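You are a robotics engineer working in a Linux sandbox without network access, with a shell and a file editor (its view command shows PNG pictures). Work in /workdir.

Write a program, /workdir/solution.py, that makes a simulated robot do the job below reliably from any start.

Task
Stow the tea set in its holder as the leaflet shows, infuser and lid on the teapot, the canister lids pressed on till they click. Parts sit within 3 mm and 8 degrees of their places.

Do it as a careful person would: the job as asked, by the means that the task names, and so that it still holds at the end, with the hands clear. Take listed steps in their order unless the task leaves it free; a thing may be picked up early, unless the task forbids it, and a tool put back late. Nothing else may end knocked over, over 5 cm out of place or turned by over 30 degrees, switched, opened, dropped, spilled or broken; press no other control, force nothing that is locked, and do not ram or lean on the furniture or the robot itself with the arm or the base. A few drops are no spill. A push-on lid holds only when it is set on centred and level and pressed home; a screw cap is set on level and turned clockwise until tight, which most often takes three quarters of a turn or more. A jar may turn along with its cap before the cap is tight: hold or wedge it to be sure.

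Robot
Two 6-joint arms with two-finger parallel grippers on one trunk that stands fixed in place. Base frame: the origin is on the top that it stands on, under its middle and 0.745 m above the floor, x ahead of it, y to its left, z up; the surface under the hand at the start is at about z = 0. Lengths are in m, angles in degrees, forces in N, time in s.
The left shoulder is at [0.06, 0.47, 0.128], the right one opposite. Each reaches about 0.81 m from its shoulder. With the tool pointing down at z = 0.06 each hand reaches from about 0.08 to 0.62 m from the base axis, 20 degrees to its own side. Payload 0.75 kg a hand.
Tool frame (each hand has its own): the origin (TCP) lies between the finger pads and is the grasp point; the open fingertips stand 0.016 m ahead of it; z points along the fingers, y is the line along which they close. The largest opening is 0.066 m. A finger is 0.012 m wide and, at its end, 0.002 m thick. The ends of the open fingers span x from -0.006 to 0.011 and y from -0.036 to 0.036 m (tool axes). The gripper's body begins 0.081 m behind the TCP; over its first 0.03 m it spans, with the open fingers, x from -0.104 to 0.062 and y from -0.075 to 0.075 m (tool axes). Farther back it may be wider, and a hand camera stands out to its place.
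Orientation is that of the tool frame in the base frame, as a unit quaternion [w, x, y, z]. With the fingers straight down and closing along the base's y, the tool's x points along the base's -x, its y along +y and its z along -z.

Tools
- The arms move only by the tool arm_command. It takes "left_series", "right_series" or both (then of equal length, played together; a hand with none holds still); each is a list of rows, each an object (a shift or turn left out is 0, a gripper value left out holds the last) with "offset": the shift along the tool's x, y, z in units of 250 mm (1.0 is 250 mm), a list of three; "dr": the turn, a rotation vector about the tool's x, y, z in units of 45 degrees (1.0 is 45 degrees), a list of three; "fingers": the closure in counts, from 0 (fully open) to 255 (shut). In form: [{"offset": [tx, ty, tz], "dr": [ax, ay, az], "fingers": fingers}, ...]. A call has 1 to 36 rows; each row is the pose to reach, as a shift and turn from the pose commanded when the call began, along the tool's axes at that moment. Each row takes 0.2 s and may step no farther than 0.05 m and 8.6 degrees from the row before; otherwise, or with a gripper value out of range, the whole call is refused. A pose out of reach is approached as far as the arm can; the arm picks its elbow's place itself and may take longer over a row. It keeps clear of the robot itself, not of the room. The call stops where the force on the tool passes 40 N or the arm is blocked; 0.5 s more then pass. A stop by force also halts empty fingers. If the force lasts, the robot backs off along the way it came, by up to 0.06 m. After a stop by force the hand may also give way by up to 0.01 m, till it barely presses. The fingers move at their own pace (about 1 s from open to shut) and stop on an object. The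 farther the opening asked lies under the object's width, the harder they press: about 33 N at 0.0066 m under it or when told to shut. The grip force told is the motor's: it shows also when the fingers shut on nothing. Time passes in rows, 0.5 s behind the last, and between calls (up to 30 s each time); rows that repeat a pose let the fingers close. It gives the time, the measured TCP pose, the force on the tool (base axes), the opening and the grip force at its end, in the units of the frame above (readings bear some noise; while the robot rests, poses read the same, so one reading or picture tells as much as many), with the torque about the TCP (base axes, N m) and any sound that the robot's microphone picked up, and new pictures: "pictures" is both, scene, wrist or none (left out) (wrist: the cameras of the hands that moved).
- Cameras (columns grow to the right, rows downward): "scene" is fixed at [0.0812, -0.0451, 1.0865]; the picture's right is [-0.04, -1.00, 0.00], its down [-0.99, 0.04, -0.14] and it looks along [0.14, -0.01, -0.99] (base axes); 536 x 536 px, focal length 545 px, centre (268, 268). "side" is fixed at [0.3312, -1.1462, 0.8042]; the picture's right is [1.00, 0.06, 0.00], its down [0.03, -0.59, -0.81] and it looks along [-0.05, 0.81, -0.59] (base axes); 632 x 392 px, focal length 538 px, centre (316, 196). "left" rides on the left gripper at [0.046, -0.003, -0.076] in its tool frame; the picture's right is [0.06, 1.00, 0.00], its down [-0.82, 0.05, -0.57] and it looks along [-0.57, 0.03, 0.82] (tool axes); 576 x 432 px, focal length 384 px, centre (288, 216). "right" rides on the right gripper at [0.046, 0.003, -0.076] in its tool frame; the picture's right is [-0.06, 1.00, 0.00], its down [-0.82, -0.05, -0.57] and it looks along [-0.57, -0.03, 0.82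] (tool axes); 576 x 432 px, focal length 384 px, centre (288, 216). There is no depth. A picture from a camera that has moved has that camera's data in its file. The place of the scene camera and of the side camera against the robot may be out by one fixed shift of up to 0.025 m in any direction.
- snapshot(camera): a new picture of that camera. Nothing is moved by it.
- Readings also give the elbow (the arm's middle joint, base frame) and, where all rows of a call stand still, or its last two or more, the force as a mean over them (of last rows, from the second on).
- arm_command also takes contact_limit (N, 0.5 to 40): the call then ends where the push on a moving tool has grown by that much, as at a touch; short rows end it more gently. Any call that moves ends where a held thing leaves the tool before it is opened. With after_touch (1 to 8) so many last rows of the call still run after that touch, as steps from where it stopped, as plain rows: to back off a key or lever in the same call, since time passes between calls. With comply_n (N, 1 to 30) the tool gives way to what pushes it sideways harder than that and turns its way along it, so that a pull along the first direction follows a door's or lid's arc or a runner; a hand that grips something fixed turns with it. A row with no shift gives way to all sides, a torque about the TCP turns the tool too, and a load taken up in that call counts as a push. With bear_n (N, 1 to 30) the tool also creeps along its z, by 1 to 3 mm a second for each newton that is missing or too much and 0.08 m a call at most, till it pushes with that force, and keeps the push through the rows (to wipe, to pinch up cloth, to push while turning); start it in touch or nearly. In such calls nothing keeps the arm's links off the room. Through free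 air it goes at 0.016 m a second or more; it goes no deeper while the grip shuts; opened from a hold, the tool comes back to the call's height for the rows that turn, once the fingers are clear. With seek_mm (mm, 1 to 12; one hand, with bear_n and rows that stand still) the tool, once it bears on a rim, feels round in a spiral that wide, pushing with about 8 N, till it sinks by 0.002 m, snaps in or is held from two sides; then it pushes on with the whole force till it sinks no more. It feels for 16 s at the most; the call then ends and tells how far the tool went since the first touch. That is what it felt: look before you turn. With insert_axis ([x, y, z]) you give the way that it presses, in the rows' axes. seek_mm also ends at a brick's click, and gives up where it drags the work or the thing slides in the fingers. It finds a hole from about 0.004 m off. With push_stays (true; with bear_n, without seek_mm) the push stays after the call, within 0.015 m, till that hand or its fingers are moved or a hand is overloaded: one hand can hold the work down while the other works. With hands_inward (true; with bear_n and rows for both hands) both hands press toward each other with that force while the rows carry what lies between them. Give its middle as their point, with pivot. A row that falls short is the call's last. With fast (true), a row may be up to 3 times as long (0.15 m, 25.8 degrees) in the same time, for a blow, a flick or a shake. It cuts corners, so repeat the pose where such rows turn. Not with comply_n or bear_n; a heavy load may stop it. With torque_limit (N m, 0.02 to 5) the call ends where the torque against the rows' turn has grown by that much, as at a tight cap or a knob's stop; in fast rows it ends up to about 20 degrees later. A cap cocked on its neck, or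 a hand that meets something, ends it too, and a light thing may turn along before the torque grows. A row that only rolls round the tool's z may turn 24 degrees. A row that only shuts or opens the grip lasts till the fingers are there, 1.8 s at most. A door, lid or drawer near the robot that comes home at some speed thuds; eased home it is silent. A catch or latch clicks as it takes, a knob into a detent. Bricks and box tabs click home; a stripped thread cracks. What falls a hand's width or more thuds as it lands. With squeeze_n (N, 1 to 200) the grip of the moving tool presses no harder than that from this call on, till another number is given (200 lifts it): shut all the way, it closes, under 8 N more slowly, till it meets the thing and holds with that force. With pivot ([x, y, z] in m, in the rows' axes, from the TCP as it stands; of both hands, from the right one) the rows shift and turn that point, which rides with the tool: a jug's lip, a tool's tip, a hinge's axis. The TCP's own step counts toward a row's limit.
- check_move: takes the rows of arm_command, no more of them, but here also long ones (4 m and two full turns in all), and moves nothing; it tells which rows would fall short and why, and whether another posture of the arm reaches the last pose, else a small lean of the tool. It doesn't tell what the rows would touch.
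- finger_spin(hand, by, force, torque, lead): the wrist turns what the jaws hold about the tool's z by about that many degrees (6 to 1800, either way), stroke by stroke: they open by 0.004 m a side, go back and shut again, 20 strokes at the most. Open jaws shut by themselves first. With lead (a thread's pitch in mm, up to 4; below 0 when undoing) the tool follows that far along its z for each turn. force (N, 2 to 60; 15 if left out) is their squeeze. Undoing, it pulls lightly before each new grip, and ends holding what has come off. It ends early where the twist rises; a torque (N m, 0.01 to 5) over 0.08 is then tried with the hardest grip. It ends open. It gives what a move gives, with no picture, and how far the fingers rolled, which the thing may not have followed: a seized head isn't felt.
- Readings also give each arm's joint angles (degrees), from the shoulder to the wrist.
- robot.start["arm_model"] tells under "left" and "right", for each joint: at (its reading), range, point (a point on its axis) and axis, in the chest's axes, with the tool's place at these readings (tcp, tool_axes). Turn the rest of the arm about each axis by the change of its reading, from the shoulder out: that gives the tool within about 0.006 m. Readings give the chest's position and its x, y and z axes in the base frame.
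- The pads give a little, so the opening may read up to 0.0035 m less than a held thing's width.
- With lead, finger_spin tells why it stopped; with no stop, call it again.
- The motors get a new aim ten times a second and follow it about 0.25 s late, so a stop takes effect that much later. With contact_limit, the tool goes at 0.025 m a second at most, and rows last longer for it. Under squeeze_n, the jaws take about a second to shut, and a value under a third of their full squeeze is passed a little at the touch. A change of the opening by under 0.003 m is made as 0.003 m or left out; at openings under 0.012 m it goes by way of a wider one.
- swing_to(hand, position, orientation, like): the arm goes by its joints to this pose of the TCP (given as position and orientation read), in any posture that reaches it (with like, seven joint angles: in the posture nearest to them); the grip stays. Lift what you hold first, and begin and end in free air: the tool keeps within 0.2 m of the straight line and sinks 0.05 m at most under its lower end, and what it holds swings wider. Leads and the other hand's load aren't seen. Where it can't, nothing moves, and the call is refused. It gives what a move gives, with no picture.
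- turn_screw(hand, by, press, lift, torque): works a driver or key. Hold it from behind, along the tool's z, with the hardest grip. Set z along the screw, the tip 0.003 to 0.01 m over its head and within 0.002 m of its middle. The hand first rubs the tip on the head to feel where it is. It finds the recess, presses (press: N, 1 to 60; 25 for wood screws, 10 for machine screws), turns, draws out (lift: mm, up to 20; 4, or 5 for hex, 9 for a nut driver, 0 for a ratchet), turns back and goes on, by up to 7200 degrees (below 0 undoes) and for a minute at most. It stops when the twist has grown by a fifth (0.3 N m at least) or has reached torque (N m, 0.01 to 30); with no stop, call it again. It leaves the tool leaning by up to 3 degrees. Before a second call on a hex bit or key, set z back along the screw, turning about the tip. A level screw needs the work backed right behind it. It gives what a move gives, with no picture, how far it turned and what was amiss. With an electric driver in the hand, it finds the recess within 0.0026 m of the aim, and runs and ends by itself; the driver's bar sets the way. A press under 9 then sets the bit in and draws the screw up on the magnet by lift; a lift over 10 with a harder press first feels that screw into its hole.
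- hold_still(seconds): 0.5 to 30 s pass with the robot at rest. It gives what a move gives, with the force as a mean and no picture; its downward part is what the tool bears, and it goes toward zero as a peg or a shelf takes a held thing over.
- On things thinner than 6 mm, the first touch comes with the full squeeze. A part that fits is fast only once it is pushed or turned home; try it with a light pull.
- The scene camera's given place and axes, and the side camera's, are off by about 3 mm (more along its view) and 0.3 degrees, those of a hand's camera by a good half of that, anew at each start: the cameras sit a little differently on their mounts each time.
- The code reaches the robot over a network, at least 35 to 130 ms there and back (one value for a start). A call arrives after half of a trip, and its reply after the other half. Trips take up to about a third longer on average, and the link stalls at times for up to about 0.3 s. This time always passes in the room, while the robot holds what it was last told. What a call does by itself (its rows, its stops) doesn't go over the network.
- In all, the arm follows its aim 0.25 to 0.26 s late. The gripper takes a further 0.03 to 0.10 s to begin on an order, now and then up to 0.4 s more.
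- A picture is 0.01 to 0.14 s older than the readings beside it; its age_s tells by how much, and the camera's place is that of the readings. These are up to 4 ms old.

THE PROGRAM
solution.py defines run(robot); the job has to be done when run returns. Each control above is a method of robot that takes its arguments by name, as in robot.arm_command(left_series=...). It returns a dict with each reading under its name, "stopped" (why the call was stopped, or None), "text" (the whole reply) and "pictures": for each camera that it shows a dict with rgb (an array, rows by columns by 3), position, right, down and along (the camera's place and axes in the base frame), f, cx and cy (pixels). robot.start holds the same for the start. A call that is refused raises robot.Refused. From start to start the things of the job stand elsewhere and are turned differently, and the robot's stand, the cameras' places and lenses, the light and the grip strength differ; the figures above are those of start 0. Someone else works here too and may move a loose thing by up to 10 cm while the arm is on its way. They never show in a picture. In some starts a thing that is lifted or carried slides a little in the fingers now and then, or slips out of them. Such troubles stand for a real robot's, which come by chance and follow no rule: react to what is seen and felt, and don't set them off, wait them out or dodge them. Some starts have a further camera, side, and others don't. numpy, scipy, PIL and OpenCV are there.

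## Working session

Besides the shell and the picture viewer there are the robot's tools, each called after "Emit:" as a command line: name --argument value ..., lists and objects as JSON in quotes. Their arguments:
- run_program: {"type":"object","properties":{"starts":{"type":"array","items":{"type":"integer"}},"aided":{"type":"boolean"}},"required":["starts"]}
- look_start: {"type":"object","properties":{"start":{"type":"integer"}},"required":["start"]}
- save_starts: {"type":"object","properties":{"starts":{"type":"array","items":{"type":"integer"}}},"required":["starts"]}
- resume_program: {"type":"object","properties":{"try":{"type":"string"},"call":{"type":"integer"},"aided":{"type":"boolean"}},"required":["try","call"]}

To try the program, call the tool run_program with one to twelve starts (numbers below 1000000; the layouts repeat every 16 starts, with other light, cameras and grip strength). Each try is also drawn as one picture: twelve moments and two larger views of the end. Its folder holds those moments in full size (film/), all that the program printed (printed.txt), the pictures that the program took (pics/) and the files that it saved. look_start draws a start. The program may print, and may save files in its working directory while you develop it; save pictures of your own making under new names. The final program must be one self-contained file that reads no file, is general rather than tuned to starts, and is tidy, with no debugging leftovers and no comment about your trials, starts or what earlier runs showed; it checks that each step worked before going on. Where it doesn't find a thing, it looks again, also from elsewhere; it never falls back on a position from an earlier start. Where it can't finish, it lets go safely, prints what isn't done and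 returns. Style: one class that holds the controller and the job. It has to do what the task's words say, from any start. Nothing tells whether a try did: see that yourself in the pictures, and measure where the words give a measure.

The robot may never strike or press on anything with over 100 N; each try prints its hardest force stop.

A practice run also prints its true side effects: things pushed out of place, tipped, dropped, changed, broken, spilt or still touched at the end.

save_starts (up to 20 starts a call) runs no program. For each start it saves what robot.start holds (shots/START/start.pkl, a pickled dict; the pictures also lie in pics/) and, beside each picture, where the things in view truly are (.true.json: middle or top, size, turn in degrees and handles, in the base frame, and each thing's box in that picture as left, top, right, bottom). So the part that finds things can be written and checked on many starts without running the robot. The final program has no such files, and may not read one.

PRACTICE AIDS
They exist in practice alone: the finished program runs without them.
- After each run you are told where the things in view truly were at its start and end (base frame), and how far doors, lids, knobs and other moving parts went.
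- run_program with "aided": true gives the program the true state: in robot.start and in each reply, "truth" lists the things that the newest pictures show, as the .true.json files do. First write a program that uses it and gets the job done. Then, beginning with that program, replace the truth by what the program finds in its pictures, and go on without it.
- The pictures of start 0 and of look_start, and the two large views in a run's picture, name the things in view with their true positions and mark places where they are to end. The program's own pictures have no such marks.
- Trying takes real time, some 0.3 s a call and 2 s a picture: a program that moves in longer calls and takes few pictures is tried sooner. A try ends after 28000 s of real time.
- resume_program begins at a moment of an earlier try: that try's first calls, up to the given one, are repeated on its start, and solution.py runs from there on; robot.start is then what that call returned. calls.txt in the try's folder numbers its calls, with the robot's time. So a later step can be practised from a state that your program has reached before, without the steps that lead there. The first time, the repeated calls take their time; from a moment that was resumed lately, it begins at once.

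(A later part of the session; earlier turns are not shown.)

```bash
cd /workdir; cat src/a_geometry.py src/b_shapes.py src/c_edges.py
```

```text
"""Stows a tea set in its holder with two soft arms, guided by the hand cameras.

The scene camera finds the things. The holder's pockets then serve as a calibration target that
tells where each hand truly is. Every thing is located again from close by before it is gripped,
measured in the hand, and lined up over its place before it is lowered.
Lengths are in metres; angles are in radians unless a name or a comment says degrees.
"""
import itertools
from collections import Counter
from types import SimpleNamespace

import cv2
import numpy as np
from numpy.linalg import inv, norm
from scipy.optimize import least_squares
from scipy.spatial.transform import Rotation

MM = 0.001
DEG = np.pi / 180
HANDS = ("left", "right")
UP = np.array([0.0, 0.0, 1.0])


class Record(SimpleNamespace):
    """Named values; a record equals only itself."""
    __eq__, __ne__, __hash__ = object.__eq__, object.__ne__, object.__hash__


# ------------------------------------------------------------------------------------ geometry

def frame(position=(0, 0, 0), rotation=np.eye(3)):
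    pose = np.eye(4)
    pose[:3, :3], pose[:3, 3] = rotation, position
    return pose


def about_y(angle):
    c, s = np.cos(angle), np.sin(angle)
    return np.array([[c, 0, s], [0, 1, 0], [-s, 0, c]])


def about_z(angle):
    c, s = np.cos(angle), np.sin(angle)
    return np.array([[c, -s, 0], [s, c, 0], [0, 0, 1]])


def standing(x, y, z=0.0, yaw=0.0):
    return frame((x, y, z), about_z(yaw))


def raised(pose, height):
    return frame(height * UP) @ pose


def carried(pose, points):
    return np.asarray(points) @ pose[:3, :3].T + pose[:3, 3]


def rotation_of(vector):
    return cv2.Rodrigues(np.asarray(vector, float))[0]


def vector_of(rotation):
    return Rotation.from_matrix(rotation).as_rotvec()


def twisted(pose, twist, pivot):
    """The pose shifted by twist[:3] and turned by twist[3:] about the pivot."""
    rotation = rotation_of(twist[3:])
    return frame(pivot + twist[:3] - rotation @ pivot, rotation) @ pose


def between(start, end, share):
    turn = rotation_of(share * vector_of(start[:3, :3].T @ end[:3, :3]))
    return frame(start[:3, 3] + share * (end[:3, 3] - start[:3, 3]), start[:3, :3] @ turn)


def yaw_of(pose):
    return np.arctan2(pose[1, 0] - pose[0, 1], pose[0, 0] + pose[1, 1])


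def tilt_of(pose):
    return np.arccos(np.clip(pose[2, 2], -1, 1))


def apart(a, b):
    """Level distance between two poses."""
    return norm(a[:2, 3] - b[:2, 3])


def wrapped(angle):
    return (angle + np.pi) % (2 * np.pi) - np.pi


def unit(vectors):
    return vectors / np.maximum(norm(vectors, axis=-1, keepdims=True), 1e-12)


def heading_of(tool):
    return np.arctan2(-tool[0, 1], tool[1, 1])


def pointing_down(heading, lean=0.0):
    """Tool axes with the camera looking along `heading` and the fingers leaning that way."""
    return about_z(heading) @ about_y(np.pi - lean)


# ---------------------------------------------------------------------------------- kinematics

UPPER_ARM, FOREARM, HAND_LENGTH = np.hypot(0.3, 0.06), 0.3, 0.1997
ELBOW_BEND = np.arctan2(0.06, 0.3)
SHOULDER = {"left": np.array([0.06, 0.47, 0.128]), "right": np.array([0.06, -0.47, 0.128])}
JOINT_RANGE = DEG * np.array([[-130, 130], [-98, 66], [28, 172], [-100, 100], [12, 121], [-168, 168]])


def forward(hand, joints):
    """Tool pose for the joints: waist, shoulder, elbow, forearm roll, wrist pitch, wrist roll."""
    waist = about_z(joints[0])
    forearm = waist @ about_y(joints[1] + joints[2])
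    tool = forearm @ about_z(joints[3]) @ about_y(joints[4]) @ about_z(joints[5])
    elbow = SHOULDER[hand] + UPPER_ARM * waist @ about_y(joints[1] + ELBOW_BEND)[:, 2]
    return frame(elbow + FOREARM * forearm[:, 2] + HAND_LENGTH * tool[:, 2], tool)


def inverse(hand, pose):
    """Joints for a tool pose, elbow up; a pose beyond reach gives the stretched arm."""
    wrist = pose[:3, 3] - HAND_LENGTH * pose[:3, 2] - SHOULDER[hand]
    cosine = (wrist @ wrist - UPPER_ARM ** 2 - FOREARM ** 2) / (2 * UPPER_ARM * FOREARM)
    bend = np.arccos(np.clip(cosine, -1, 1))
    waist = np.arctan2(wrist[1], wrist[0])
    upper = (np.arctan2(np.hypot(wrist[0], wrist[1]), wrist[2])
             - np.arctan2(FOREARM * np.sin(bend), UPPER_ARM + FOREARM * np.cos(bend)))
    rest = (about_z(waist) @ about_y(upper + bend)).T @ pose[:3, :3]
    return np.array([waist, upper - ELBOW_BEND, bend + ELBOW_BEND, np.arctan2(rest[1, 2], rest[0, 2]),
                     np.arccos(np.clip(rest[2, 2], -1, 1)), np.arctan2(rest[2, 1], -rest[2, 0])])


def in_range(joints):
    return bool(np.all(joints > JOINT_RANGE[:, 0]) and np.all(joints < JOINT_RANGE[:, 1]))


def sag(hand, joints):
    """How far gravity pulls each joint beyond its aim."""
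    upper, fore = np.sin(joints[1] + ELBOW_BEND), np.sin(joints[1] + joints[2])
    outward = forward(hand, joints)[:3, 2] @ about_z(joints[0])[:, 0]
    return DEG * np.array([0, 0.7 * upper + 0.75 * fore, 0.55 * fore, 0, 0.8 * outward, 0])


FRICTION = DEG * np.array([0.25, 0.65, 0.55, 0.28, 0.15, 0.45])
# For each joint: how briskly its aim crosses the friction when it turns back, and how much of its last miss is made up.
BRISKNESS, TRUST = np.array([1.2, 20, 20, 1.2, 20, 1.2]), np.array([1, 0.5, 0.5, 1, 0.5, 1])
# An arm's error: six joint offsets, six joint gains, the shift and turn of its base, the turn of its camera.
ERROR_SPREAD = np.r_[DEG * np.array([1.5, 1.5, 1.5, 4, 3, 3]), [0.7 * DEG] * 6, 0.015, 0.015, 0.005,
                     DEG * np.array([0.7, 0.7, 0.7]), [0.25 * DEG] * 3]


def true_tool(hand, joints, error):
    joints = joints + error[:6] + error[6:12] * np.sin(joints - [0, 0, 1.5, 0, 1.5, 0])
    return twisted(forward(hand, joints), error[12:18], SHOULDER[hand])


def true_joints(hand, pose, error, rounds=2):
    """The joint readings at which the tool truly has this pose."""
    base = twisted(np.eye(4), error[12:18], SHOULDER[hand])
    wanted = joints = inverse(hand, inv(base) @ pose)
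    for _ in range(rounds):
        joints = wanted - error[:6] - error[6:12] * np.sin(joints - [0, 0, 1.5, 0, 1.5, 0])
    return joints


def eased(way, start, end, stride):
    """Poses along way(0..1) that start and end softly and lie no farther apart than the stride."""
    probes = [start] + [way(share) for share in (0.25, 0.5, 0.75)] + [end]
    length = sum(max(norm(b[:3, 3] - a[:3, 3]) / stride, norm(vector_of(a[:3, :3].T @ b[:3, :3])) / (7 * DEG))
                 for a, b in zip(probes, probes[1:]))
    count = int(np.ceil(length)) + (3 if length > 1 else 1)
    speeds = np.minimum(np.minimum(np.arange(count) + 1, count - np.arange(count)), 3)
    return [way(share) for share in np.cumsum(speeds) / speeds.sum()]


def straight(start, end, stride=0.03):
    return eased(lambda share: between(start, end, share), start, end, stride)


def swing(hand, start, end, pull):
    """A way round the shoulder, drawn in by `pull` at its middle; the wrist keeps within its turn."""
    def polar(pose):
        x, y, z = pose[:3, 3] - SHOULDER[hand]
        bearing, heading = np.arctan2(y, x), heading_of(pose)
        return np.array([np.hypot(x, y), bearing, z, wrapped(heading - bearing)]), frame(
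            rotation=about_z(-heading) @ pose[:3, :3])

    (first, first_lean), (last, last_lean) = polar(start), polar(end)

    def way(share):
        radius, bearing, z, turn = first + share * (last - first)
        radius -= pull * np.sin(np.pi * share)
        return frame(SHOULDER[hand] + (radius * np.cos(bearing), radius * np.sin(bearing), z),
                     about_z(bearing + turn)) @ between(first_lean, last_lean, share)

    return eased(way, start, end, 0.035)


def by_joints(hand, start, end):
    """A way on which all joints turn evenly."""
    first, last = inverse(hand, start), inverse(hand, end)
    return eased(lambda share: forward(hand, first + share * (last - first)), start, end, 0.035)

# -------------------------------------------------------------------------------------- shapes
# An outline is a pair of arrays, edge points and their tangents, for a given place of the eye.

def ring_edges(radius, height, count, centre=(0, 0)):
    angles = (np.arange(count) + 0.5) * 2 * np.pi / count
    c, s = np.cos(angles), np.sin(angles)
    return np.c_[centre[0] + radius * c, centre[1] + radius * s, np.full(count, height)], np.c_[-s, c, 0 * c]


def line_edges(corners, spacing):
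    """Points along a polyline, clear of its corners."""
    points, tangents = [], []
    for start, end in zip(corners, corners[1:]):
        count = max(1, round(norm(end - start) / spacing))
        points.append(start + np.outer((np.arange(count) + 0.5) / count, end - start))
        tangents.append(np.tile(unit(end - start), (count, 1)))
    return np.vstack(points), np.vstack(tangents)


def joined(outlines):
    return np.vstack([points for points, _ in outlines]), np.vstack([tangents for _, tangents in outlines])


def turned_shape(profile, rings, tubes=(), lip=None):
    """A body of revolution from its outer profile and the rings that always show, as (radius, height) in mm.

    The clearest ring comes first. Tubes (handle, spout) are rows of x, z and radius. A lip moves that
    ring outward: at so many degrees from x, by so many mm.
    """
    def ring(radius, height):
        return ring_edges(radius, height, round(radius / MM * 2.2))

    profile, creases = MM * np.array(profile, float), [ring(*row) for row in MM * np.array(rings, float)]
    wall, way = line_edges(np.c_[profile, 0 * profile[:, 0]], 3 * MM)
    slopes = unit(np.diff(np.vstack([(0, 0), profile]), axis=0))
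    bends = [(ring(*corner), below, above) for corner, below, above in zip(profile, slopes, slopes[1:])
             if below[0] * above[1] - below[1] * above[0] > 0.01 and corner[1] not in MM * np.array(rings)[:, 1]]
    if lip:
        half = np.r_[0:30:1.5, 30:181:6]
        angles = np.r_[-half[:0:-1], half]
        corners = [about_z(angle * DEG) @ (rings[0][0] + np.interp(abs(angle), *lip), 0, rings[0][1]) for angle in angles]
        creases[0] = line_edges(MM * np.array(corners), 3 * MM)
    axes = [line_edges(MM * np.insert(np.array(tube, float), 1, 0, 1), 3 * MM) for tube in tubes]

    def outline(eye):
        pieces = list(creases)
        for (points, tangents), *sides in bends:
            out = np.c_[unit(points[:, :2]), 0 * points[:, 2]]
            below, above = (((eye - points) * (out * slope[1] - UP * slope[0])).sum(1) > 0 for slope in sides)
            pieces.append((points[below != above], tangents[below != above]))
        cosine = (wall[:, 0] - (wall[:, 1] - eye[2]) * way[:, 0] / np.maximum(way[:, 1], 1e-6)) / np.hypot(*eye[:2])
        grazed = (abs(cosine) < 0.98) & (np.arange(len(wall)) % (1 + int(2 * abs(unit(eye)[2]) ** 4)) == 0)
        for side in (1, -1):
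            angles = np.arctan2(eye[1], eye[0]) + side * np.arccos(cosine[grazed])
            out = np.c_[np.cos(angles), np.sin(angles), 0 * angles]
            points = out * wall[grazed, :1] + UP * wall[grazed, 1:2]
            pieces.append((points, np.cross(unit(eye - points), out * way[grazed, 1:2] - UP * way[grazed, :1])))
            for middle, along in axes:
                flank = unit(np.cross(along[:, :3], eye - middle[:, :3]))
                pieces.append((middle[:, :3] + side * middle[:, 3:] * flank, unit(along[:, :3])))
        points, tangents = joined(pieces)
        ray = points[:, None] + unit(eye - points)[:, None] * MM * np.array([1.5, 3, 5, 8, 12, 17, 23, 30, 40])[:, None]
        solid = np.interp(ray[..., 2], profile[:, 1], profile[:, 0], left=0, right=0) - 0.2 * MM
        shown = ~np.any(np.hypot(ray[..., 0], ray[..., 1]) < solid, 1)
        shown[:sum(len(points) for points, _ in creases)] |= bool(lip)
        return points[shown], tangents[shown]

    body = np.vstack([ring_edges(radius, height, 16)[0] for radius, height in profile])
    return Record(outline=outline, rising=False, body=body, hull=np.vstack([body] + [middle[:, :3] for middle, _ in axes]),
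                  radius=profile[:, 0].max(), height=profile[-1, 1], ring=MM * np.array(rings[0]))


HOLDER_TOP = 0.030
HOLDER_HALF = np.array([0.118, 0.165])
HOLDER_CORNERS = np.array([(x, y, z) for x in np.linspace(-0.118, 0.118, 9) for y in np.linspace(-0.165, 0.165, 9)
                           for z in (0, HOLDER_TOP)])
ROW_Y = (0.111, 0.037, -0.037, -0.111)
POCKETS = {"black canister": (0.076, 0.130, 0.02177), "teapot": (0.076, 0.048, 0.0314),
           "pitcher": (0.076, -0.051, 0.02527), "gold canister": (0.076, -0.130, 0.02177),
           **{f"aroma cup {n}": (0.011, y, 0.01633) for n, y in enumerate(ROW_Y)},
           **{f"tasting cup {n}": (-0.049, y, 0.02396) for n, y in enumerate(ROW_Y)}}


def holder_shape(filled=()):
    """The edges of the holder's top, without the filled pockets; the wood lies to their right."""
    def cut(*corners, spacing=3.5 * MM):
        return line_edges(np.array([(x * MM, y * MM, HOLDER_TOP) for x, y in corners]), spacing)

    pieces = [ring_edges(radius, HOLDER_TOP, round(radius / MM * 1.8), (x, y))
              for name, (x, y, radius) in POCKETS.items() if name != "teapot" and name not in filled]
    if "teapot" not in filled:
        corners = [(76 + 31.4 * np.cos(a), 48 + 31.4 * np.sin(a)) for a in DEG * np.arange(-60, 241, 30)]
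        pieces += [cut(*corners), cut((71.4, 16), (71.4, -7.6), (80.6, -7.6), (80.6, 16))]
    if "tongs" not in filled:
        pieces.append(cut((-91.2, 71.25), (-100.8, 71.25), (-107.8, -71.25), (-84.2, -71.25), (-91.2, 71.25)))
    sides = (((118, 148), (118, -148)), ((101, -165), (-101, -165)), ((-118, -148), (-118, 148)), ((-101, 165), (101, 165)))
    edges = joined(pieces + [cut(*side, spacing=6 * MM) for side in sides])
    return Record(outline=lambda eye: edges, rising=True)


def flat_shape(*polylines, spacing, rising):
    edges = joined([line_edges(MM * np.array(corners, float), MM * spacing) for corners in polylines])
    return Record(outline=lambda eye: edges, rising=rising)


def on_fingers(points, opening):
    """Points of a finger (mm; y counts outward from its pad) on both fingers, in tool axes."""
    points = MM * np.array(points, float) + (0, opening / 2, 0)
    return points, points * (1, -1, 1)


def fingers_shape(opening):
    edges = joined([line_edges(side, 2 * MM) for corners in (
        [(8.3, 0.1, 16), (-1.6, 0.1, 16), (-20, 5.2, -35)], [(8.3, 4.2, 14), (12.2, 12.1, -5)])
        for side in on_fingers(corners, opening)])
    return Record(outline=lambda eye: edges, rising=False)


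FINGER_BLADE = [(8.3, 0, 16), (-1.6, 0, 16), (8, 3.4, 16), (-20, 5.2, -35), (19.5, 27, -41), (16, 6, -41), (-20, 27, -35)]
FINGER_BASE = [(x, y, z) for x, z in ((21, -40), (26, -46), (28, -60), (-20, -40)) for y in (7, 70)]
LEAFLET_HALF, LEAFLET_LENGTH, LEAFLET_LEAN = 0.21, 0.31, 27.5 * DEG
LEAFLET_CORNERS = np.array([(up * np.sin(LEAFLET_LEAN), side * LEAFLET_HALF, up * np.cos(LEAFLET_LEAN))
                            for up, side in ((0, 1), (LEAFLET_LENGTH, 1), (LEAFLET_LENGTH, -1), (0, -1))])


# ------------------------------------------------------------------------------- edge matching

def camera_pose(picture):
    u, _, v = np.linalg.svd(np.array([picture["right"], picture["down"], picture["along"]], float).T)
    return frame(picture["position"], u @ v)


def make_view(picture, pose):
    """A picture made ready for matching, taken from `pose`."""
    rgb = cv2.GaussianBlur(picture["rgb"].astype(np.float32), (0, 0), 0.7)
    return Record(rgb=rgb, pose=pose, f=picture["f"], centre=np.array([picture["cx"], picture["cy"]], float),
                  hidden=np.zeros(rgb.shape[:2], np.uint8), strength=None)


def project(view, points):
    local = (np.asarray(points) - view.pose[:3, 3]) @ view.pose[:3, :3]
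    return view.centre + view.f * local[..., :2] / np.maximum(local[..., 2:], 0.005)


def on_level(view, pixels, height):
    """Where the rays through the pixels meet a level plane."""
    flat = (np.asarray(pixels, float) - view.centre) / view.f
    rays = np.concatenate([flat, np.ones(flat.shape[:-1] + (1,))], -1) @ view.pose[:3, :3].T
    return view.pose[:3, 3] + rays * (height - view.pose[2, 3]) / np.minimum(rays[..., 2:], -1e-3)


def sample(image, pixels):
    """Bilinear samples of an image at a two-dimensional array of pixels."""
    return cv2.remap(image, (pixels - 0.5).astype(np.float32), None, cv2.INTER_LINEAR,
                     borderMode=cv2.BORDER_REPLICATE)


def in_sight(view, pixels, border=3):
    rows, columns = view.hidden.shape
    u, v = pixels[..., 0], pixels[..., 1]
    inside = (u > border) & (u < columns - border) & (v > border) & (v < rows - border)
    return inside & (view.hidden[np.clip(v, 0, rows - 1).astype(int), np.clip(u, 0, columns - 1).astype(int)] == 0)


def hide(view, points, margin):
    """Marks what lies behind the convex hull of the points as not to be seen."""
    points = points[(points - view.pose[:3, 3]) @ view.pose[:3, 2] > 0.005]
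    if len(points):
        hull = cv2.convexHull(np.clip(project(view, points), -20000, 20000).astype(np.int32))
        cv2.fillConvexPoly(view.hidden, hull, 1)
        cv2.polylines(view.hidden, [hull], True, 1, max(2 * margin, 1))


def edge_strength(view):
    """How clearly an edge runs across each of eight directions, 0 to 1, for every pixel."""
    if view.strength is None:
        dx, dy = (cv2.Sobel(np.log(view.rgb + 20), cv2.CV_32F, *order) * 0.375 for order in ((1, 0), (0, 1)))
        xx, xy, yy = ((a * b).sum(2) for a, b in ((dx, dx), (dx, dy), (dy, dy)))
        maps = []
        for angle in np.arange(8) * np.pi / 8:
            c, s = np.cos(angle), np.sin(angle)
            across, along = c * c * xx + 2 * c * s * xy + s * s * yy, s * s * xx - 2 * c * s * xy + c * c * yy
            maps.append(cv2.GaussianBlur(np.maximum(across - along, 0) / (xx + yy + 0.04), (0, 0), 0.8))
        view.strength = np.array(maps)
    return view.strength


def outline_in(view, shape, pose, pivot):
    """The shape's edge points as pixels, with their normals and their change for a small twist."""
    points, tangents = shape.outline(carried(inv(pose), view.pose[:3, 3]))
    world = carried(pose, points)
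    pixels = project(view, world)
    along = unit(project(view, world + 1e-4 * tangents @ pose[:3, :3].T) - pixels)
    motions = [np.broadcast_to(axis, world.shape) for axis in np.eye(3)]
    motions += [np.cross(axis, world - pivot) for axis in np.eye(3)]
    change = np.stack([(project(view, world + 1e-5 * motion) - pixels) / 1e-5 for motion in motions], -1)
    ahead = (world - view.pose[:3, 3]) @ view.pose[:3, 2] > 0.02
    return pixels[ahead], np.c_[-along[:, 1], along[:, 0]][ahead], change[ahead]


def search_edges(view, shape, spread, pivot):
    """Coarse search within twice the spread for the twist that matches the edges best."""
    pixels, normals, change = outline_in(view, shape, np.eye(4), pivot)
    rows, columns = view.hidden.shape
    near = np.flatnonzero(np.all(abs(pixels - view.centre) < view.centre + 30, 1))
    if len(near) < 12:
        return np.zeros(6)
    near = near[np.linspace(0, len(near) - 1, min(len(near), 110)).astype(int)]
    pixels, normals, change = pixels[near], normals[near], change[near] * spread
    _, sizes, ways = np.linalg.svd(np.einsum("nk,nkj->nj", normals, change), full_matrices=False)
    counts = np.clip(np.round(2 * sizes[:3] / np.sqrt(len(near)) / 1.2), 0, 40).astype(int)
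    while np.prod(2 * counts + 1) > 20000:
        counts = counts * 7 // 8
    steps = np.stack(np.meshgrid(*[np.arange(-n, n + 1) * 2 / max(n, 1) for n in counts]), -1).reshape(-1, 3)
    moved = (steps @ (change @ ways[:3].T).reshape(-1, 3).T).astype(np.float32).reshape(len(steps), -1, 2) + pixels
    u, v = np.clip(moved[..., 0], 0, columns - 1).astype(int), np.clip(moved[..., 1], 0, rows - 1).astype(int)
    direction = np.round(np.arctan2(normals[:, 1], normals[:, 0]) * 8 / np.pi).astype(int) % 8
    score = np.where(in_sight(view, moved), edge_strength(view)[direction, v, u], 0.15).mean(1)
    return steps[np.argmax(score - 0.004 * (steps ** 2).sum(1))] @ ways[:3] * spread


def nearest_edges(view, pixels, normals, reach, rising):
    """Offset and clearness of the edge near each pixel; with `rising`, only where red rises."""
    offsets = np.arange(-reach - 2, reach + 2.01, 0.5)
    profile = sample(view.rgb, pixels[:, None] + offsets[:, None] * normals[:, None])
    step = profile[:, 4:] - profile[:, :-4]
    step = np.maximum(1.7 * step[..., 0], 0) if rising else norm(step, axis=2)
    left, middle, right = step[:, :-2], step[:, 1:-1], step[:, 2:]
    offsets = offsets[3:-3]
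    contrast = (middle >= left) * (middle > right) * middle / (profile[:, 3:-3].mean(2) + 20)
    merit = contrast / (contrast + 0.3) * np.exp(-0.5 * (offsets / reach) ** 2)
    best = np.arange(len(pixels)), merit.argmax(1)
    bend = np.minimum(left[best] - 2 * middle[best] + right[best], -1e-6)
    found = offsets[best[1]] + np.clip(0.25 * (left[best] - right[best]) / bend, -0.5, 0.5)
    return found, contrast[best] ** 2 / (contrast[best] ** 2 + 0.1 ** 2)


def fit_edges(view, shape, guess, spread, pivot=None, search=True, reach=4, restarts=0):
    """Fits the shape's pose to the picture's edges, held to the guess by the spread.

    The spread is a shift (mm) and a turn (degrees) about the pivot, in the shape's own axes. Gives the
    pose, the share of the visible outline that lies on edges and the number of visible points.
    Restarts free a fit that has caught on a neighbouring edge.
    """
    def settle(twist, reach):
        for reach in [r for r in (20, 16, 12, 9, 7, 5, 4, 3, 3, 2, 2) if r <= reach]:
            pixels, normals, change = outline_in(view, shape, twisted(np.eye(4), twist, pivot), pivot + twist[:3])
            seen = in_sight(view, pixels)
            if seen.sum() < 12:
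                return Record(pose=guess, support=0.0, merit=-1.0, seen=0)
            slope = np.einsum("nk,nkj->nj", normals[seen], change[seen])
            offsets, clear = nearest_edges(view, pixels[seen], normals[seen], reach, shape.rising)
            step = np.zeros(6)
            for scale in (0.6, 0.4, 0.3):
                weight = 0.5 * clear / (1 + ((offsets - slope @ step) / (scale * reach)) ** 2) ** 2
                step = np.linalg.solve((slope.T * weight) @ slope + np.diag(spread ** -2),
                                       (slope.T * weight) @ offsets - twist / spread ** 2)
            twist = twist + step
        support = np.mean(clear / (1 + (abs(offsets - slope @ step) / 1.1) ** 4))
        return Record(pose=guess @ twisted(np.eye(4), twist, pivot), support=support, seen=int(seen.sum()),
                      merit=support - 0.006 * np.sum((twist / spread) ** 2), twist=twist, slope=slope * spread)

    spread = np.maximum(np.r_[MM * np.array(spread[:3]), DEG * np.array(spread[3:])], 1e-7)
    pivot = np.zeros(3) if pivot is None else carried(inv(guess), pivot)
    if search:
        edge_strength(view)
    view = Record(**{**vars(view), "pose": inv(guess) @ view.pose})
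    best = settle(search_edges(view, shape, spread, pivot) if search else np.zeros(6), reach)
    for number, kick in enumerate(np.random.default_rng(0).normal(size=(restarts * bool(best.seen), 6))):
        scatter = np.linalg.cholesky(inv(best.slope.T @ best.slope / (8 * best.seen) + np.eye(6)))
        fit = settle(best.twist + spread * (scatter @ kick), 4) if number else settle(np.zeros(6), reach)
        best = max(best, fit, key=lambda fit: fit.merit)
    return best
```

```bash
cd /workdir; cat src/d_kinds.py src/e_room.py src/f_finding.py
```

```text
# --------------------------------------------------------------------------------- the tea set

def tongs_shape():
    """Two slats on edge that meet at -x. Their short ends count as much as a good part of their length."""
    slats = [MM * np.array([[(-70, side * inner, z), (70, side * (inner + 7.6), z)] for inner in (0, 3.2) for z in (0, 16)])
             for side in (1, -1)]
    tops = [line_edges(edge, 4 * MM) for _, inner, _, outer in slats for edge in (inner, outer)]
    tops += [line_edges(np.array(end), 0.3 * MM) for _, inner, _, outer in slats for end in zip(inner, outer)]

    def outline(eye):
        return joined(tops + [line_edges(slat[2], 4 * MM) for side, slat in zip((1, -1), slats) if side * eye[1] > 0.02])

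    body = np.reshape(slats, (-1, 3))
    return Record(outline=outline, rising=False, body=body, hull=body, radius=0.006, height=0.016, ring=None)


def kind(shape, colour, tip, width, turns=None, posts=()):
    """`tip`: height of the fingertips and `width`: the opening in a grip (mm). `turns`: the headings
    (degrees) from which a thing that is not round may be gripped. `posts`: x, radius, top of what juts out."""
    return Record(shape=shape, colour=colour, tip=tip * MM, width=width * MM, turns=turns,
                  posts=MM * np.array(posts, float).reshape(-1, 3))


TEAPOT = turned_shape([(20, 0), (27.8, 7.9), (29.7, 20.6), (27.7, 34.6), (20, 45)], [(17.76, 45.3)],
                      tubes=[[(28, 33.9, 3.1), (46.6, 39, 3.1), (52.3, 26.5, 3.1), (43.1, 13.2, 3.1), (28, 10.7, 3.1)],
                             [(-28, 26, 5.7), (-39.1, 30.6, 4.9), (-47.3, 43.5, 3.4)]])
INFUSER = turned_shape([(14, 0), (15.8, 3.5), (15.8, 27.8), (20.35, 27.81), (20.35, 38)],
                       [(14.6, 38), (20.35, 38), (13.35, 36.8)])
TEAPOT_LID = turned_shape([(10.6, 0), (12.2, 1.5), (12.2, 7), (20.65, 7.01), (20.65, 7.3), (5.1, 14.5), (6.55, 16.4),
                           (6.55, 24.2), (4, 26)], [(20.65, 7.3)])
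PITCHER = turned_shape([(18, 0), (24.5, 7), (24.7, 26), (21.6, 47.9), (23.35, 60)], [(23.35, 60)],
                       lip=((0, 2, 6, 14, 25, 40), (5.6, 5.4, 4.3, 2.2, 0.6, 0)))
CANISTER = turned_shape([(20.1, 0), (21.4, 1.2), (21.4, 50), (18.4, 50.01), (18.4, 60)], [(17.85, 60), (21.4, 50)])
CANISTER_LID = turned_shape([(22.5, 0), (22.5, 15.3), (21.7, 16.3)], [(21.7, 16.3), (22.5, 0)])
AROMA_CUP = turned_shape([(12.8, 0), (15.5, 5), (16.1, 30), (16.45, 50)], [(13.35, 50), (16.45, 50)])
TASTING_CUP = turned_shape([(16, 0), (22.4, 7.7), (23.7, 22), (24.35, 36)], [(24.35, 36), (21.3, 36)])
# Red and blue against green, in logarithms and relative to the table. White, steel and black are plain.
TINTS = {"plain": (0.12, -0.08), "green": (-0.05, -0.2), "blue": (-0.12, 0.2), "clay": (0.42, -0.18), "gold": (0.26, -0.55)}
KINDS = {
    "teapot": kind(TEAPOT, "clay", 19, 59.5, turns=(0, 15, -15, 30, -30, 180, 165, -165, 150, -150),
                   posts=[(43, 12, 42), (-41, 11, 46)]),
    "infuser": kind(INFUSER, "plain", 30.5, 40.5),
    "teapot lid": kind(TEAPOT_LID, "clay", 15, 13),
    "pitcher": kind(PITCHER, "blue", 23, 49, turns=(0, 15, -15, 30, -30, 45, -45, 180, 165, -165, 150, -150, 135, -135)),
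    "black canister": kind(CANISTER, "plain", 32, 42.5),
    "gold canister": kind(CANISTER, "gold", 32, 42.5),
    "black lid": kind(CANISTER_LID, "plain", 3.5, 45),
    "gold lid": kind(CANISTER_LID, "gold", 3.5, 45),
    "aroma cup": kind(AROMA_CUP, "plain", 32, 32),
    "tasting cup": kind(TASTING_CUP, "green", 21, 48),
    "tongs": kind(tongs_shape(), "clay", 8, 14, turns=(0, 180), posts=[(x, 9 + x / 18, 16) for x in range(-63, 64, 14)]),
}


def place(kind, depth, pocket=None, yaw=0, on=None, height=None):
    """A place in a pocket of the holder or `on` another part; the part sinks in by `depth` (mm)."""
    x, y = POCKETS[pocket][:2] if pocket in POCKETS else pocket or (0, 0)
    return Record(kind=kind, depth=depth * MM, on=on,
                  pose=standing(x, y, HOLDER_TOP - depth * MM if on is None else height * MM, yaw * DEG))


# In the leaflet's order.
PLACES = {
    "teapot": place("teapot", 18, "teapot", yaw=-90),
    "infuser": place("infuser", 28, on="teapot", height=17),
    "teapot lid": place("teapot lid", 7, on="infuser", height=31),
    "pitcher": place("pitcher", 18, "pitcher", yaw=-90),
    **{name: place(name, 18, name) for name in ("black canister", "gold canister")},
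    **{f"{colour} lid": place(f"{colour} lid", 10, on=f"{colour} canister", height=50) for colour in ("black", "gold")},
    **{f"aroma cup {n}": place("aroma cup", 18, f"aroma cup {n}") for n in range(4)},
    **{f"tasting cup {n}": place("tasting cup", 14, f"tasting cup {n}") for n in range(4)},
    "tongs": place("tongs", 6, (-0.096, 0), yaw=-90),
}


# ------------------------------------------------------------------------------------ the room

BACK_WALL, NEAREST_LEFT_WALL, WALL_BEYOND_THINGS = 0.685, 0.58, 0.135
PAD, FINGERTIP = np.array([0.003, 0, 0.010]), np.array([0.003, 0, 0.016])
FULL_OPENING = 0.066
FINGER_EDGES = np.vstack([np.linspace(tip, root, 9) for tip, root in (
    ((8.3, 0, 16), (16, 7, -60)), ((-1.6, 0, 16), (-29, 8, -60)),
    ((8.3, 3.4, 16), (23, 35, -60)), ((-1.6, 3.4, 16), (-29, 30, -60)))] + [[(26, 42, -46), (26, 20, -46), (-15, 42, -46)]])
GRIPPER_BODY = MM * np.array(
    [(x, y, z) for z in (-81, -111) for x in (-40, -13, 13, 40) for y in range(-75, 76, 25)]
    + [(x, y, z) for z in (-81, -111) for x in (-104, -82, -60, 65) for y in (-28, 0, 28)]
    + [(64, y, -64) for y in (-22, 0, 22)]
    + [(45 * x, 45 * y, z) for z in (-150, -200) for x, y in ((1, 0), (-1, 0), (0, 1), (0, -1))], float)
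# Posts are upright cylinders: x, y, radius, top. These are the camera mast and the feet of the arms.
ROBOT_POSTS = np.array([(0, 0, 0.058, 0.085), (-0.005, 0, 0.04, 0.9)] + [
    (x, y, radius, top) for y in (0.47, -0.47)
    for x, radius, top in ((0.06, 0.112, 0.015), (0.06, 0.078, 0.11), (0.06, 0.066, 0.18), (-0.08, 0.075, 0.085))])


def posts_of(thing):
    kind, pose = KINDS[thing.kind], thing.pose
    radius, height = kind.shape.radius, kind.shape.height
    if tilt_of(pose) < 15 * DEG:
        posts = np.vstack([(0, radius, height), kind.posts])
        tops = carried(pose, posts[:, :1] * (1, 0, 0) + posts[:, 2:] * UP)
        return np.c_[tops[:, :2], posts[:, 1], tops[:, 2]]
    points = carried(pose, kind.shape.hull)
    return np.c_[points[:, :2], np.full(len(points), 4 * MM), np.full(len(points), points[:, 2].max())]


def clearance(room, points):
    """Each point's distance from the holder, the leaflet, the posts and the walls."""
    def outside(*gaps):
        gaps = np.array(gaps)
        return np.where(gaps.max(0) > 0, norm(np.maximum(gaps, 0), axis=0), gaps.max(0))

    posts = outside(norm(points[:, None, :2] - room.posts[:, :2], axis=2) - room.posts[:, 2], points[:, 2:] - room.posts[:, 3])
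    x, y, z = carried(inv(room.leaflet), points).T
    leaflet = outside(z * np.sin(LEAFLET_LEAN) - x * np.cos(LEAFLET_LEAN), abs(y) - room.leaflet_half, z - 0.285) - 8 * MM
    x, y, z = carried(inv(room.holder), points).T
    holder = outside(abs(x) - HOLDER_HALF[0], abs(y) - HOLDER_HALF[1], z - HOLDER_TOP)
    return np.min([posts.min(1), leaflet, holder, BACK_WALL - points[:, 0], room.left_wall - points[:, 1]], 0)


def hand_clearance(room, hand, pose, joints, opening, load=None):
    """The least room left round the arm, its gripper and the points of a load (in tool axes).

    The fingertips may come close to the table and to the holder's top.
    """
    fingers = carried(pose, np.vstack(on_fingers(FINGER_EDGES, opening)))
    body = carried(pose, GRIPPER_BODY)
    upper_arm = about_z(joints[0]) @ about_y(joints[1] + ELBOW_BEND)[:, 2]
    elbow = SHOULDER[hand] + UPPER_ARM * upper_arm
    forearm = np.linspace(elbow, pose[:3, 3] - HAND_LENGTH * pose[:3, 2], 5)
    along = np.clip((body - SHOULDER[hand]) @ upper_arm, 0, UPPER_ARM)
    over_holder = np.all(abs(carried(inv(room.holder), fingers)[:, :2]) < HOLDER_HALF, 1)
    floor = HOLDER_TOP * over_holder
    above = fingers[:, 2] - floor
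    fingers[:, 2] += over_holder * np.clip(0.015 - above, 0, 0.015) * (above > -MM)
    gaps = [clearance(room, np.vstack([fingers, body])).min(), above.min() + 0.012, body[:, 2].min() - 0.005,
            clearance(room, forearm).min() - 0.04, room.left_wall - elbow[1] - 0.065,
            norm(body - SHOULDER[hand] - np.outer(along, upper_arm), axis=1).min() - 0.04]
    if load is not None:
        load = carried(pose, load)
        gaps += [clearance(room, load).min(), load[:, 2].min()]
    return min(gaps)


LEANS = (0, 10, -10, 18, -18, 25, -25, 32, -32)
STEEP_LEANS = (40, -40, 48, -48, 56, -56)
HOVER = 0.018


def grip_on(kind, turn, lean):
    """The tool's pose in the thing's axes."""
    rotation = pointing_down(turn, lean)
    return frame(UP * (kind.tip + 0.006 * np.cos(lean) + 0.005 * abs(np.sin(lean))) - rotation @ PAD, rotation)


def backed_off(kind, grip, gap):
    """The grip drawn back along the fingers till their tips are so far clear of the thing."""
    body = carried(inv(grip), kind.shape.body * (min(1, 0.03 / kind.shape.body[:, 0].max()), 1, 1))
    return grip @ frame((0, 0, body[:, 2].min() - FINGERTIP[2] - gap))


def look_at(kind, grip):
    """The pose behind a grip from which the camera has the whole thing in view."""
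    length = np.ptp(kind.shape.hull[:, 0])
    return backed_off(kind, grip, 0.026 + 0.4 * length) @ frame((max(0.4 * length - 0.015, 0), 0, 0))


def wide(kind):
    return min(kind.width + 0.016, FULL_OPENING)


def loose(kind):
    return min(kind.width + 0.009, FULL_OPENING)


# ------------------------------------------------------------------------------------- finding

def top_view(view, height, corner, size, step):
    """The picture laid out on a level plane: the points, their colours, and which of them are in sight."""
    x, y = np.meshgrid(corner[0] + step * np.arange(size[0]), corner[1] + step * np.arange(size[1]), indexing="ij")
    points = np.stack([x, y, np.full(x.shape, height)], -1)
    pixels = project(view, points)
    return points, sample(view.rgb, pixels), in_sight(view, pixels)


def find_holder(view, filled=()):
    """The holder as the scene camera sees it, or None: a wooden board with the pockets' outlines."""
    step = 4 * MM
    points, colours, seen = top_view(view, HOLDER_TOP, (0, -0.5), (175, 250), step)
    warmth = np.log((colours[..., 0] + 5) / (colours[..., 2] + 5)) * seen
    wood = np.clip((warmth - 0.25) / 0.25, 0, 1).astype(np.float32)
    offsets = step * np.stack(np.meshgrid(*[np.arange(-56, 57)] * 2, indexing="ij"), -1)
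    guesses = []
    for yaw in DEG * np.arange(-45, 46, 5):
        beyond = np.max(abs(offsets @ about_z(yaw)[:2, :2]) - HOLDER_HALF, -1)
        match = cv2.filter2D(wood, -1, np.float32((beyond < 0) * 2 - (beyond < 0.02)), borderType=cv2.BORDER_CONSTANT)
        guesses.append((match.max(), yaw, points.reshape(-1, 3)[match.argmax()]))
    fits = [fit_edges(view, holder_shape(filled), standing(x, y, 0, yaw), (8, 8, 15, 0.1, 0.1, 3), reach=4, restarts=3)
            for _, yaw, (x, y, _) in sorted(guesses, key=lambda guess: -guess[0])[:3]]
    best = max(fits, key=lambda fit: fit.support)
    return best.pose if best.support > 0.45 else None


def find_leaflet(view, holder):
    """The foot of the leaflet, which leans behind the holder, or None."""
    shape = flat_shape(np.vstack([LEAFLET_CORNERS, LEAFLET_CORNERS[:1]]) / MM, spacing=8, rising=True)
    fits = [fit_edges(view, shape, standing(x, holder[1, 3] + y, holder[2, 3]), (10, 12, 2, 0.1, 1, 1.5), reach=4)
            for x in (0.51, 0.54) for y in np.linspace(-0.1, 0.1, 9)]
    best = max(fits, key=lambda fit: fit.support)
    return best.pose if best.support > 0.7 else None


def in_full_view(view, spots):
    """Whether a thing that stands on each spot would show whole, near and from well above."""
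    round_about = np.vstack([ring_edges(0.03, height, 6)[0] for height in (0, 0.05)])
    rays = view.pose[:3, 3] - spots
    return (in_sight(view, project(view, spots[:, None] + round_about)).all(1)
            & (norm(rays, axis=1) < 0.48) & (unit(rays)[:, 2] > 0.65))


def masked(view):
    """A copy of the view in which more may be hidden."""
    edge_strength(view)
    return Record(**{**vars(view), "hidden": view.hidden.copy()})


def pixels_within(view, points):
    """Marks the pixels in sight within the convex hull of the points."""
    marked = Record(**{**vars(view), "hidden": np.zeros_like(view.hidden)})
    hide(marked, points, 0)
    return marked.hidden > view.hidden


def table_colour(view):
    """The colour of the table in this picture, taken from the bluer half of what is in sight of it."""
    _, colours, seen = top_view(view, 0, (-0.05, -0.6), (140, 240), 5 * MM)
    colours = colours[seen] if seen.sum() > 20 else view.rgb[::8, ::8].reshape(-1, 3)
    blueness = (colours[:, 2] + 6) / (colours[:, 0] + 6)
    return np.median(colours[blueness >= np.median(blueness)], 0)


def tint_of(colours, table):
    """Red and blue against green, in logarithms and relative to the table."""
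    logs = np.log((colours + 4) / (table + 4))
    return logs[..., [0, 2]] - logs[..., 1:2]


def colour_at(view, kind, pose, table):
    """The name of the colour that shows where a part of this kind would be; tea does not count."""
    inside = pixels_within(view, carried(pose, kind.shape.body))
    if kind.shape is CANISTER:
        inside &= ~pixels_within(view, carried(pose, ring_edges(0.019, CANISTER.height, 16)[0]))
    tint = tint_of(view.rgb[inside].mean(0), table) if inside.any() else np.zeros(2)
    return min(TINTS, key=lambda name: norm(tint - TINTS[name]))


def is_gold(view, kind, pose):
    return colour_at(view, kind, pose, table_colour(view)) in ("gold", "clay")


def upright_guesses(view, table):
    """Where parts may stand on the table, by the rings of their tops; the tongs as a long brown streak."""
    level, eye = 0.02, view.pose[2, 3]
    middle = on_level(view, view.centre * (1, 0.7), level)[:2]
    points, colours, seen = top_view(view, level, middle - 0.28, (560, 560), MM)
    dx, dy = (cv2.Sobel(np.log(colours + 20), cv2.CV_32F, *order) * 0.375 for order in ((0, 1), (1, 0)))
    xx, xy, yy = ((a * b).sum(2) for a, b in ((dx, dx), (dx, dy), (dy, dy)))
    fields = [field * seen / (xx + yy + 0.02) for field in (xx - yy, 2 * xy)]
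    x, y = np.meshgrid(*[np.arange(-45, 46)] * 2, indexing="ij")
    for name, kind in KINDS.items():
        if kind.shape.ring is not None:
            radius, height = kind.shape.ring
            ring = np.exp(-0.5 * ((np.hypot(x, y) - radius / MM * (eye - level) / (eye - height)) / 0.9) ** 2)
            match = sum(cv2.filter2D(field, -1, np.float32(ring / ring.sum() * wave(2 * np.arctan2(y, x))),
                                     borderType=cv2.BORDER_CONSTANT) for field, wave in zip(fields, (np.cos, np.sin)))
            peaks = points[(match == cv2.dilate(match, np.ones((15, 15)))) & (match > 0.36)]
            yield from ((name, standing(*spot[:2])) for spot in on_level(view, project(view, peaks), height))
    brown = cv2.morphologyEx(np.uint8(seen & (tint_of(colours, table)[..., 0] > 0.27)), cv2.MORPH_CLOSE, np.ones((5, 5)))
    for contour in cv2.findContours(brown, cv2.RETR_EXTERNAL, cv2.CHAIN_APPROX_SIMPLE)[0]:
        (column, row), (width, length), angle = cv2.minAreaRect(contour)
        if 115 < max(width, length) < 165 and min(width, length) < 45:
            spot = on_level(view, project(view, points[0, 0] + MM * np.array([row, column, 0])), 0.012)
            yield "tongs", standing(*spot[:2], 0, (90 * (width > length) - angle) * DEG)


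def fit_any_turn(view, name, guess, spread):
    """Fits a part whose turn about its upright axis is not known."""
    kind = KINDS[name]
    if not kind.turns:
        return fit_edges(view, kind.shape, guess, (*spread, 0), reach=3, restarts=2)
    fits = [fit_edges(view, kind.shape, guess @ standing(0, 0, 0, turn * DEG), (*spread, 3.5), reach=3)
            for turn in range(0, 360, 180 if name == "tongs" else 10)]
    best = max(fits, key=lambda fit: fit.support)
    return fit_edges(view, kind.shape, best.pose, (1, 1, 0.5, 0.1, 0.1, 6), search=False, reach=3, restarts=4)


def share_in_sight(view, thing):
    return in_sight(view, project(view, carried(thing.pose, KINDS[thing.kind].shape.hull))).mean()


def evidence(fit):
    return fit.seen * (fit.support - 0.25)


def spot_things(view):
    """The parts that stand on the table; of rival readings of one spot, that with the most edges."""
    table, found = table_colour(view), []
    for name, guess in upright_guesses(view, table):
        if name == "tongs" or colour_at(view, KINDS[name], guess, table) == KINDS[name].colour:
            fit = fit_any_turn(view, name, guess, (6 if name == "tongs" else 2, 2, 1.2, 0.3, 0.3))
            if fit.support > 0.48:
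                found.append(Record(kind=name, pose=fit.pose, place=None, evidence=evidence(fit)))
    kept = []
    for thing in sorted(found, key=lambda thing: -thing.evidence):
        tops = [project(view, carried(each.pose, KINDS[each.kind].shape.height * UP)) for each in [thing] + kept]
        if all(norm(tops[0] - top) > 0.025 * view.f / norm(thing.pose[:3, 3] - view.pose[:3, 3]) for top in tops[1:]):
            kept.append(thing)
    return [thing for thing in kept if share_in_sight(view, thing) > 0.85]
```

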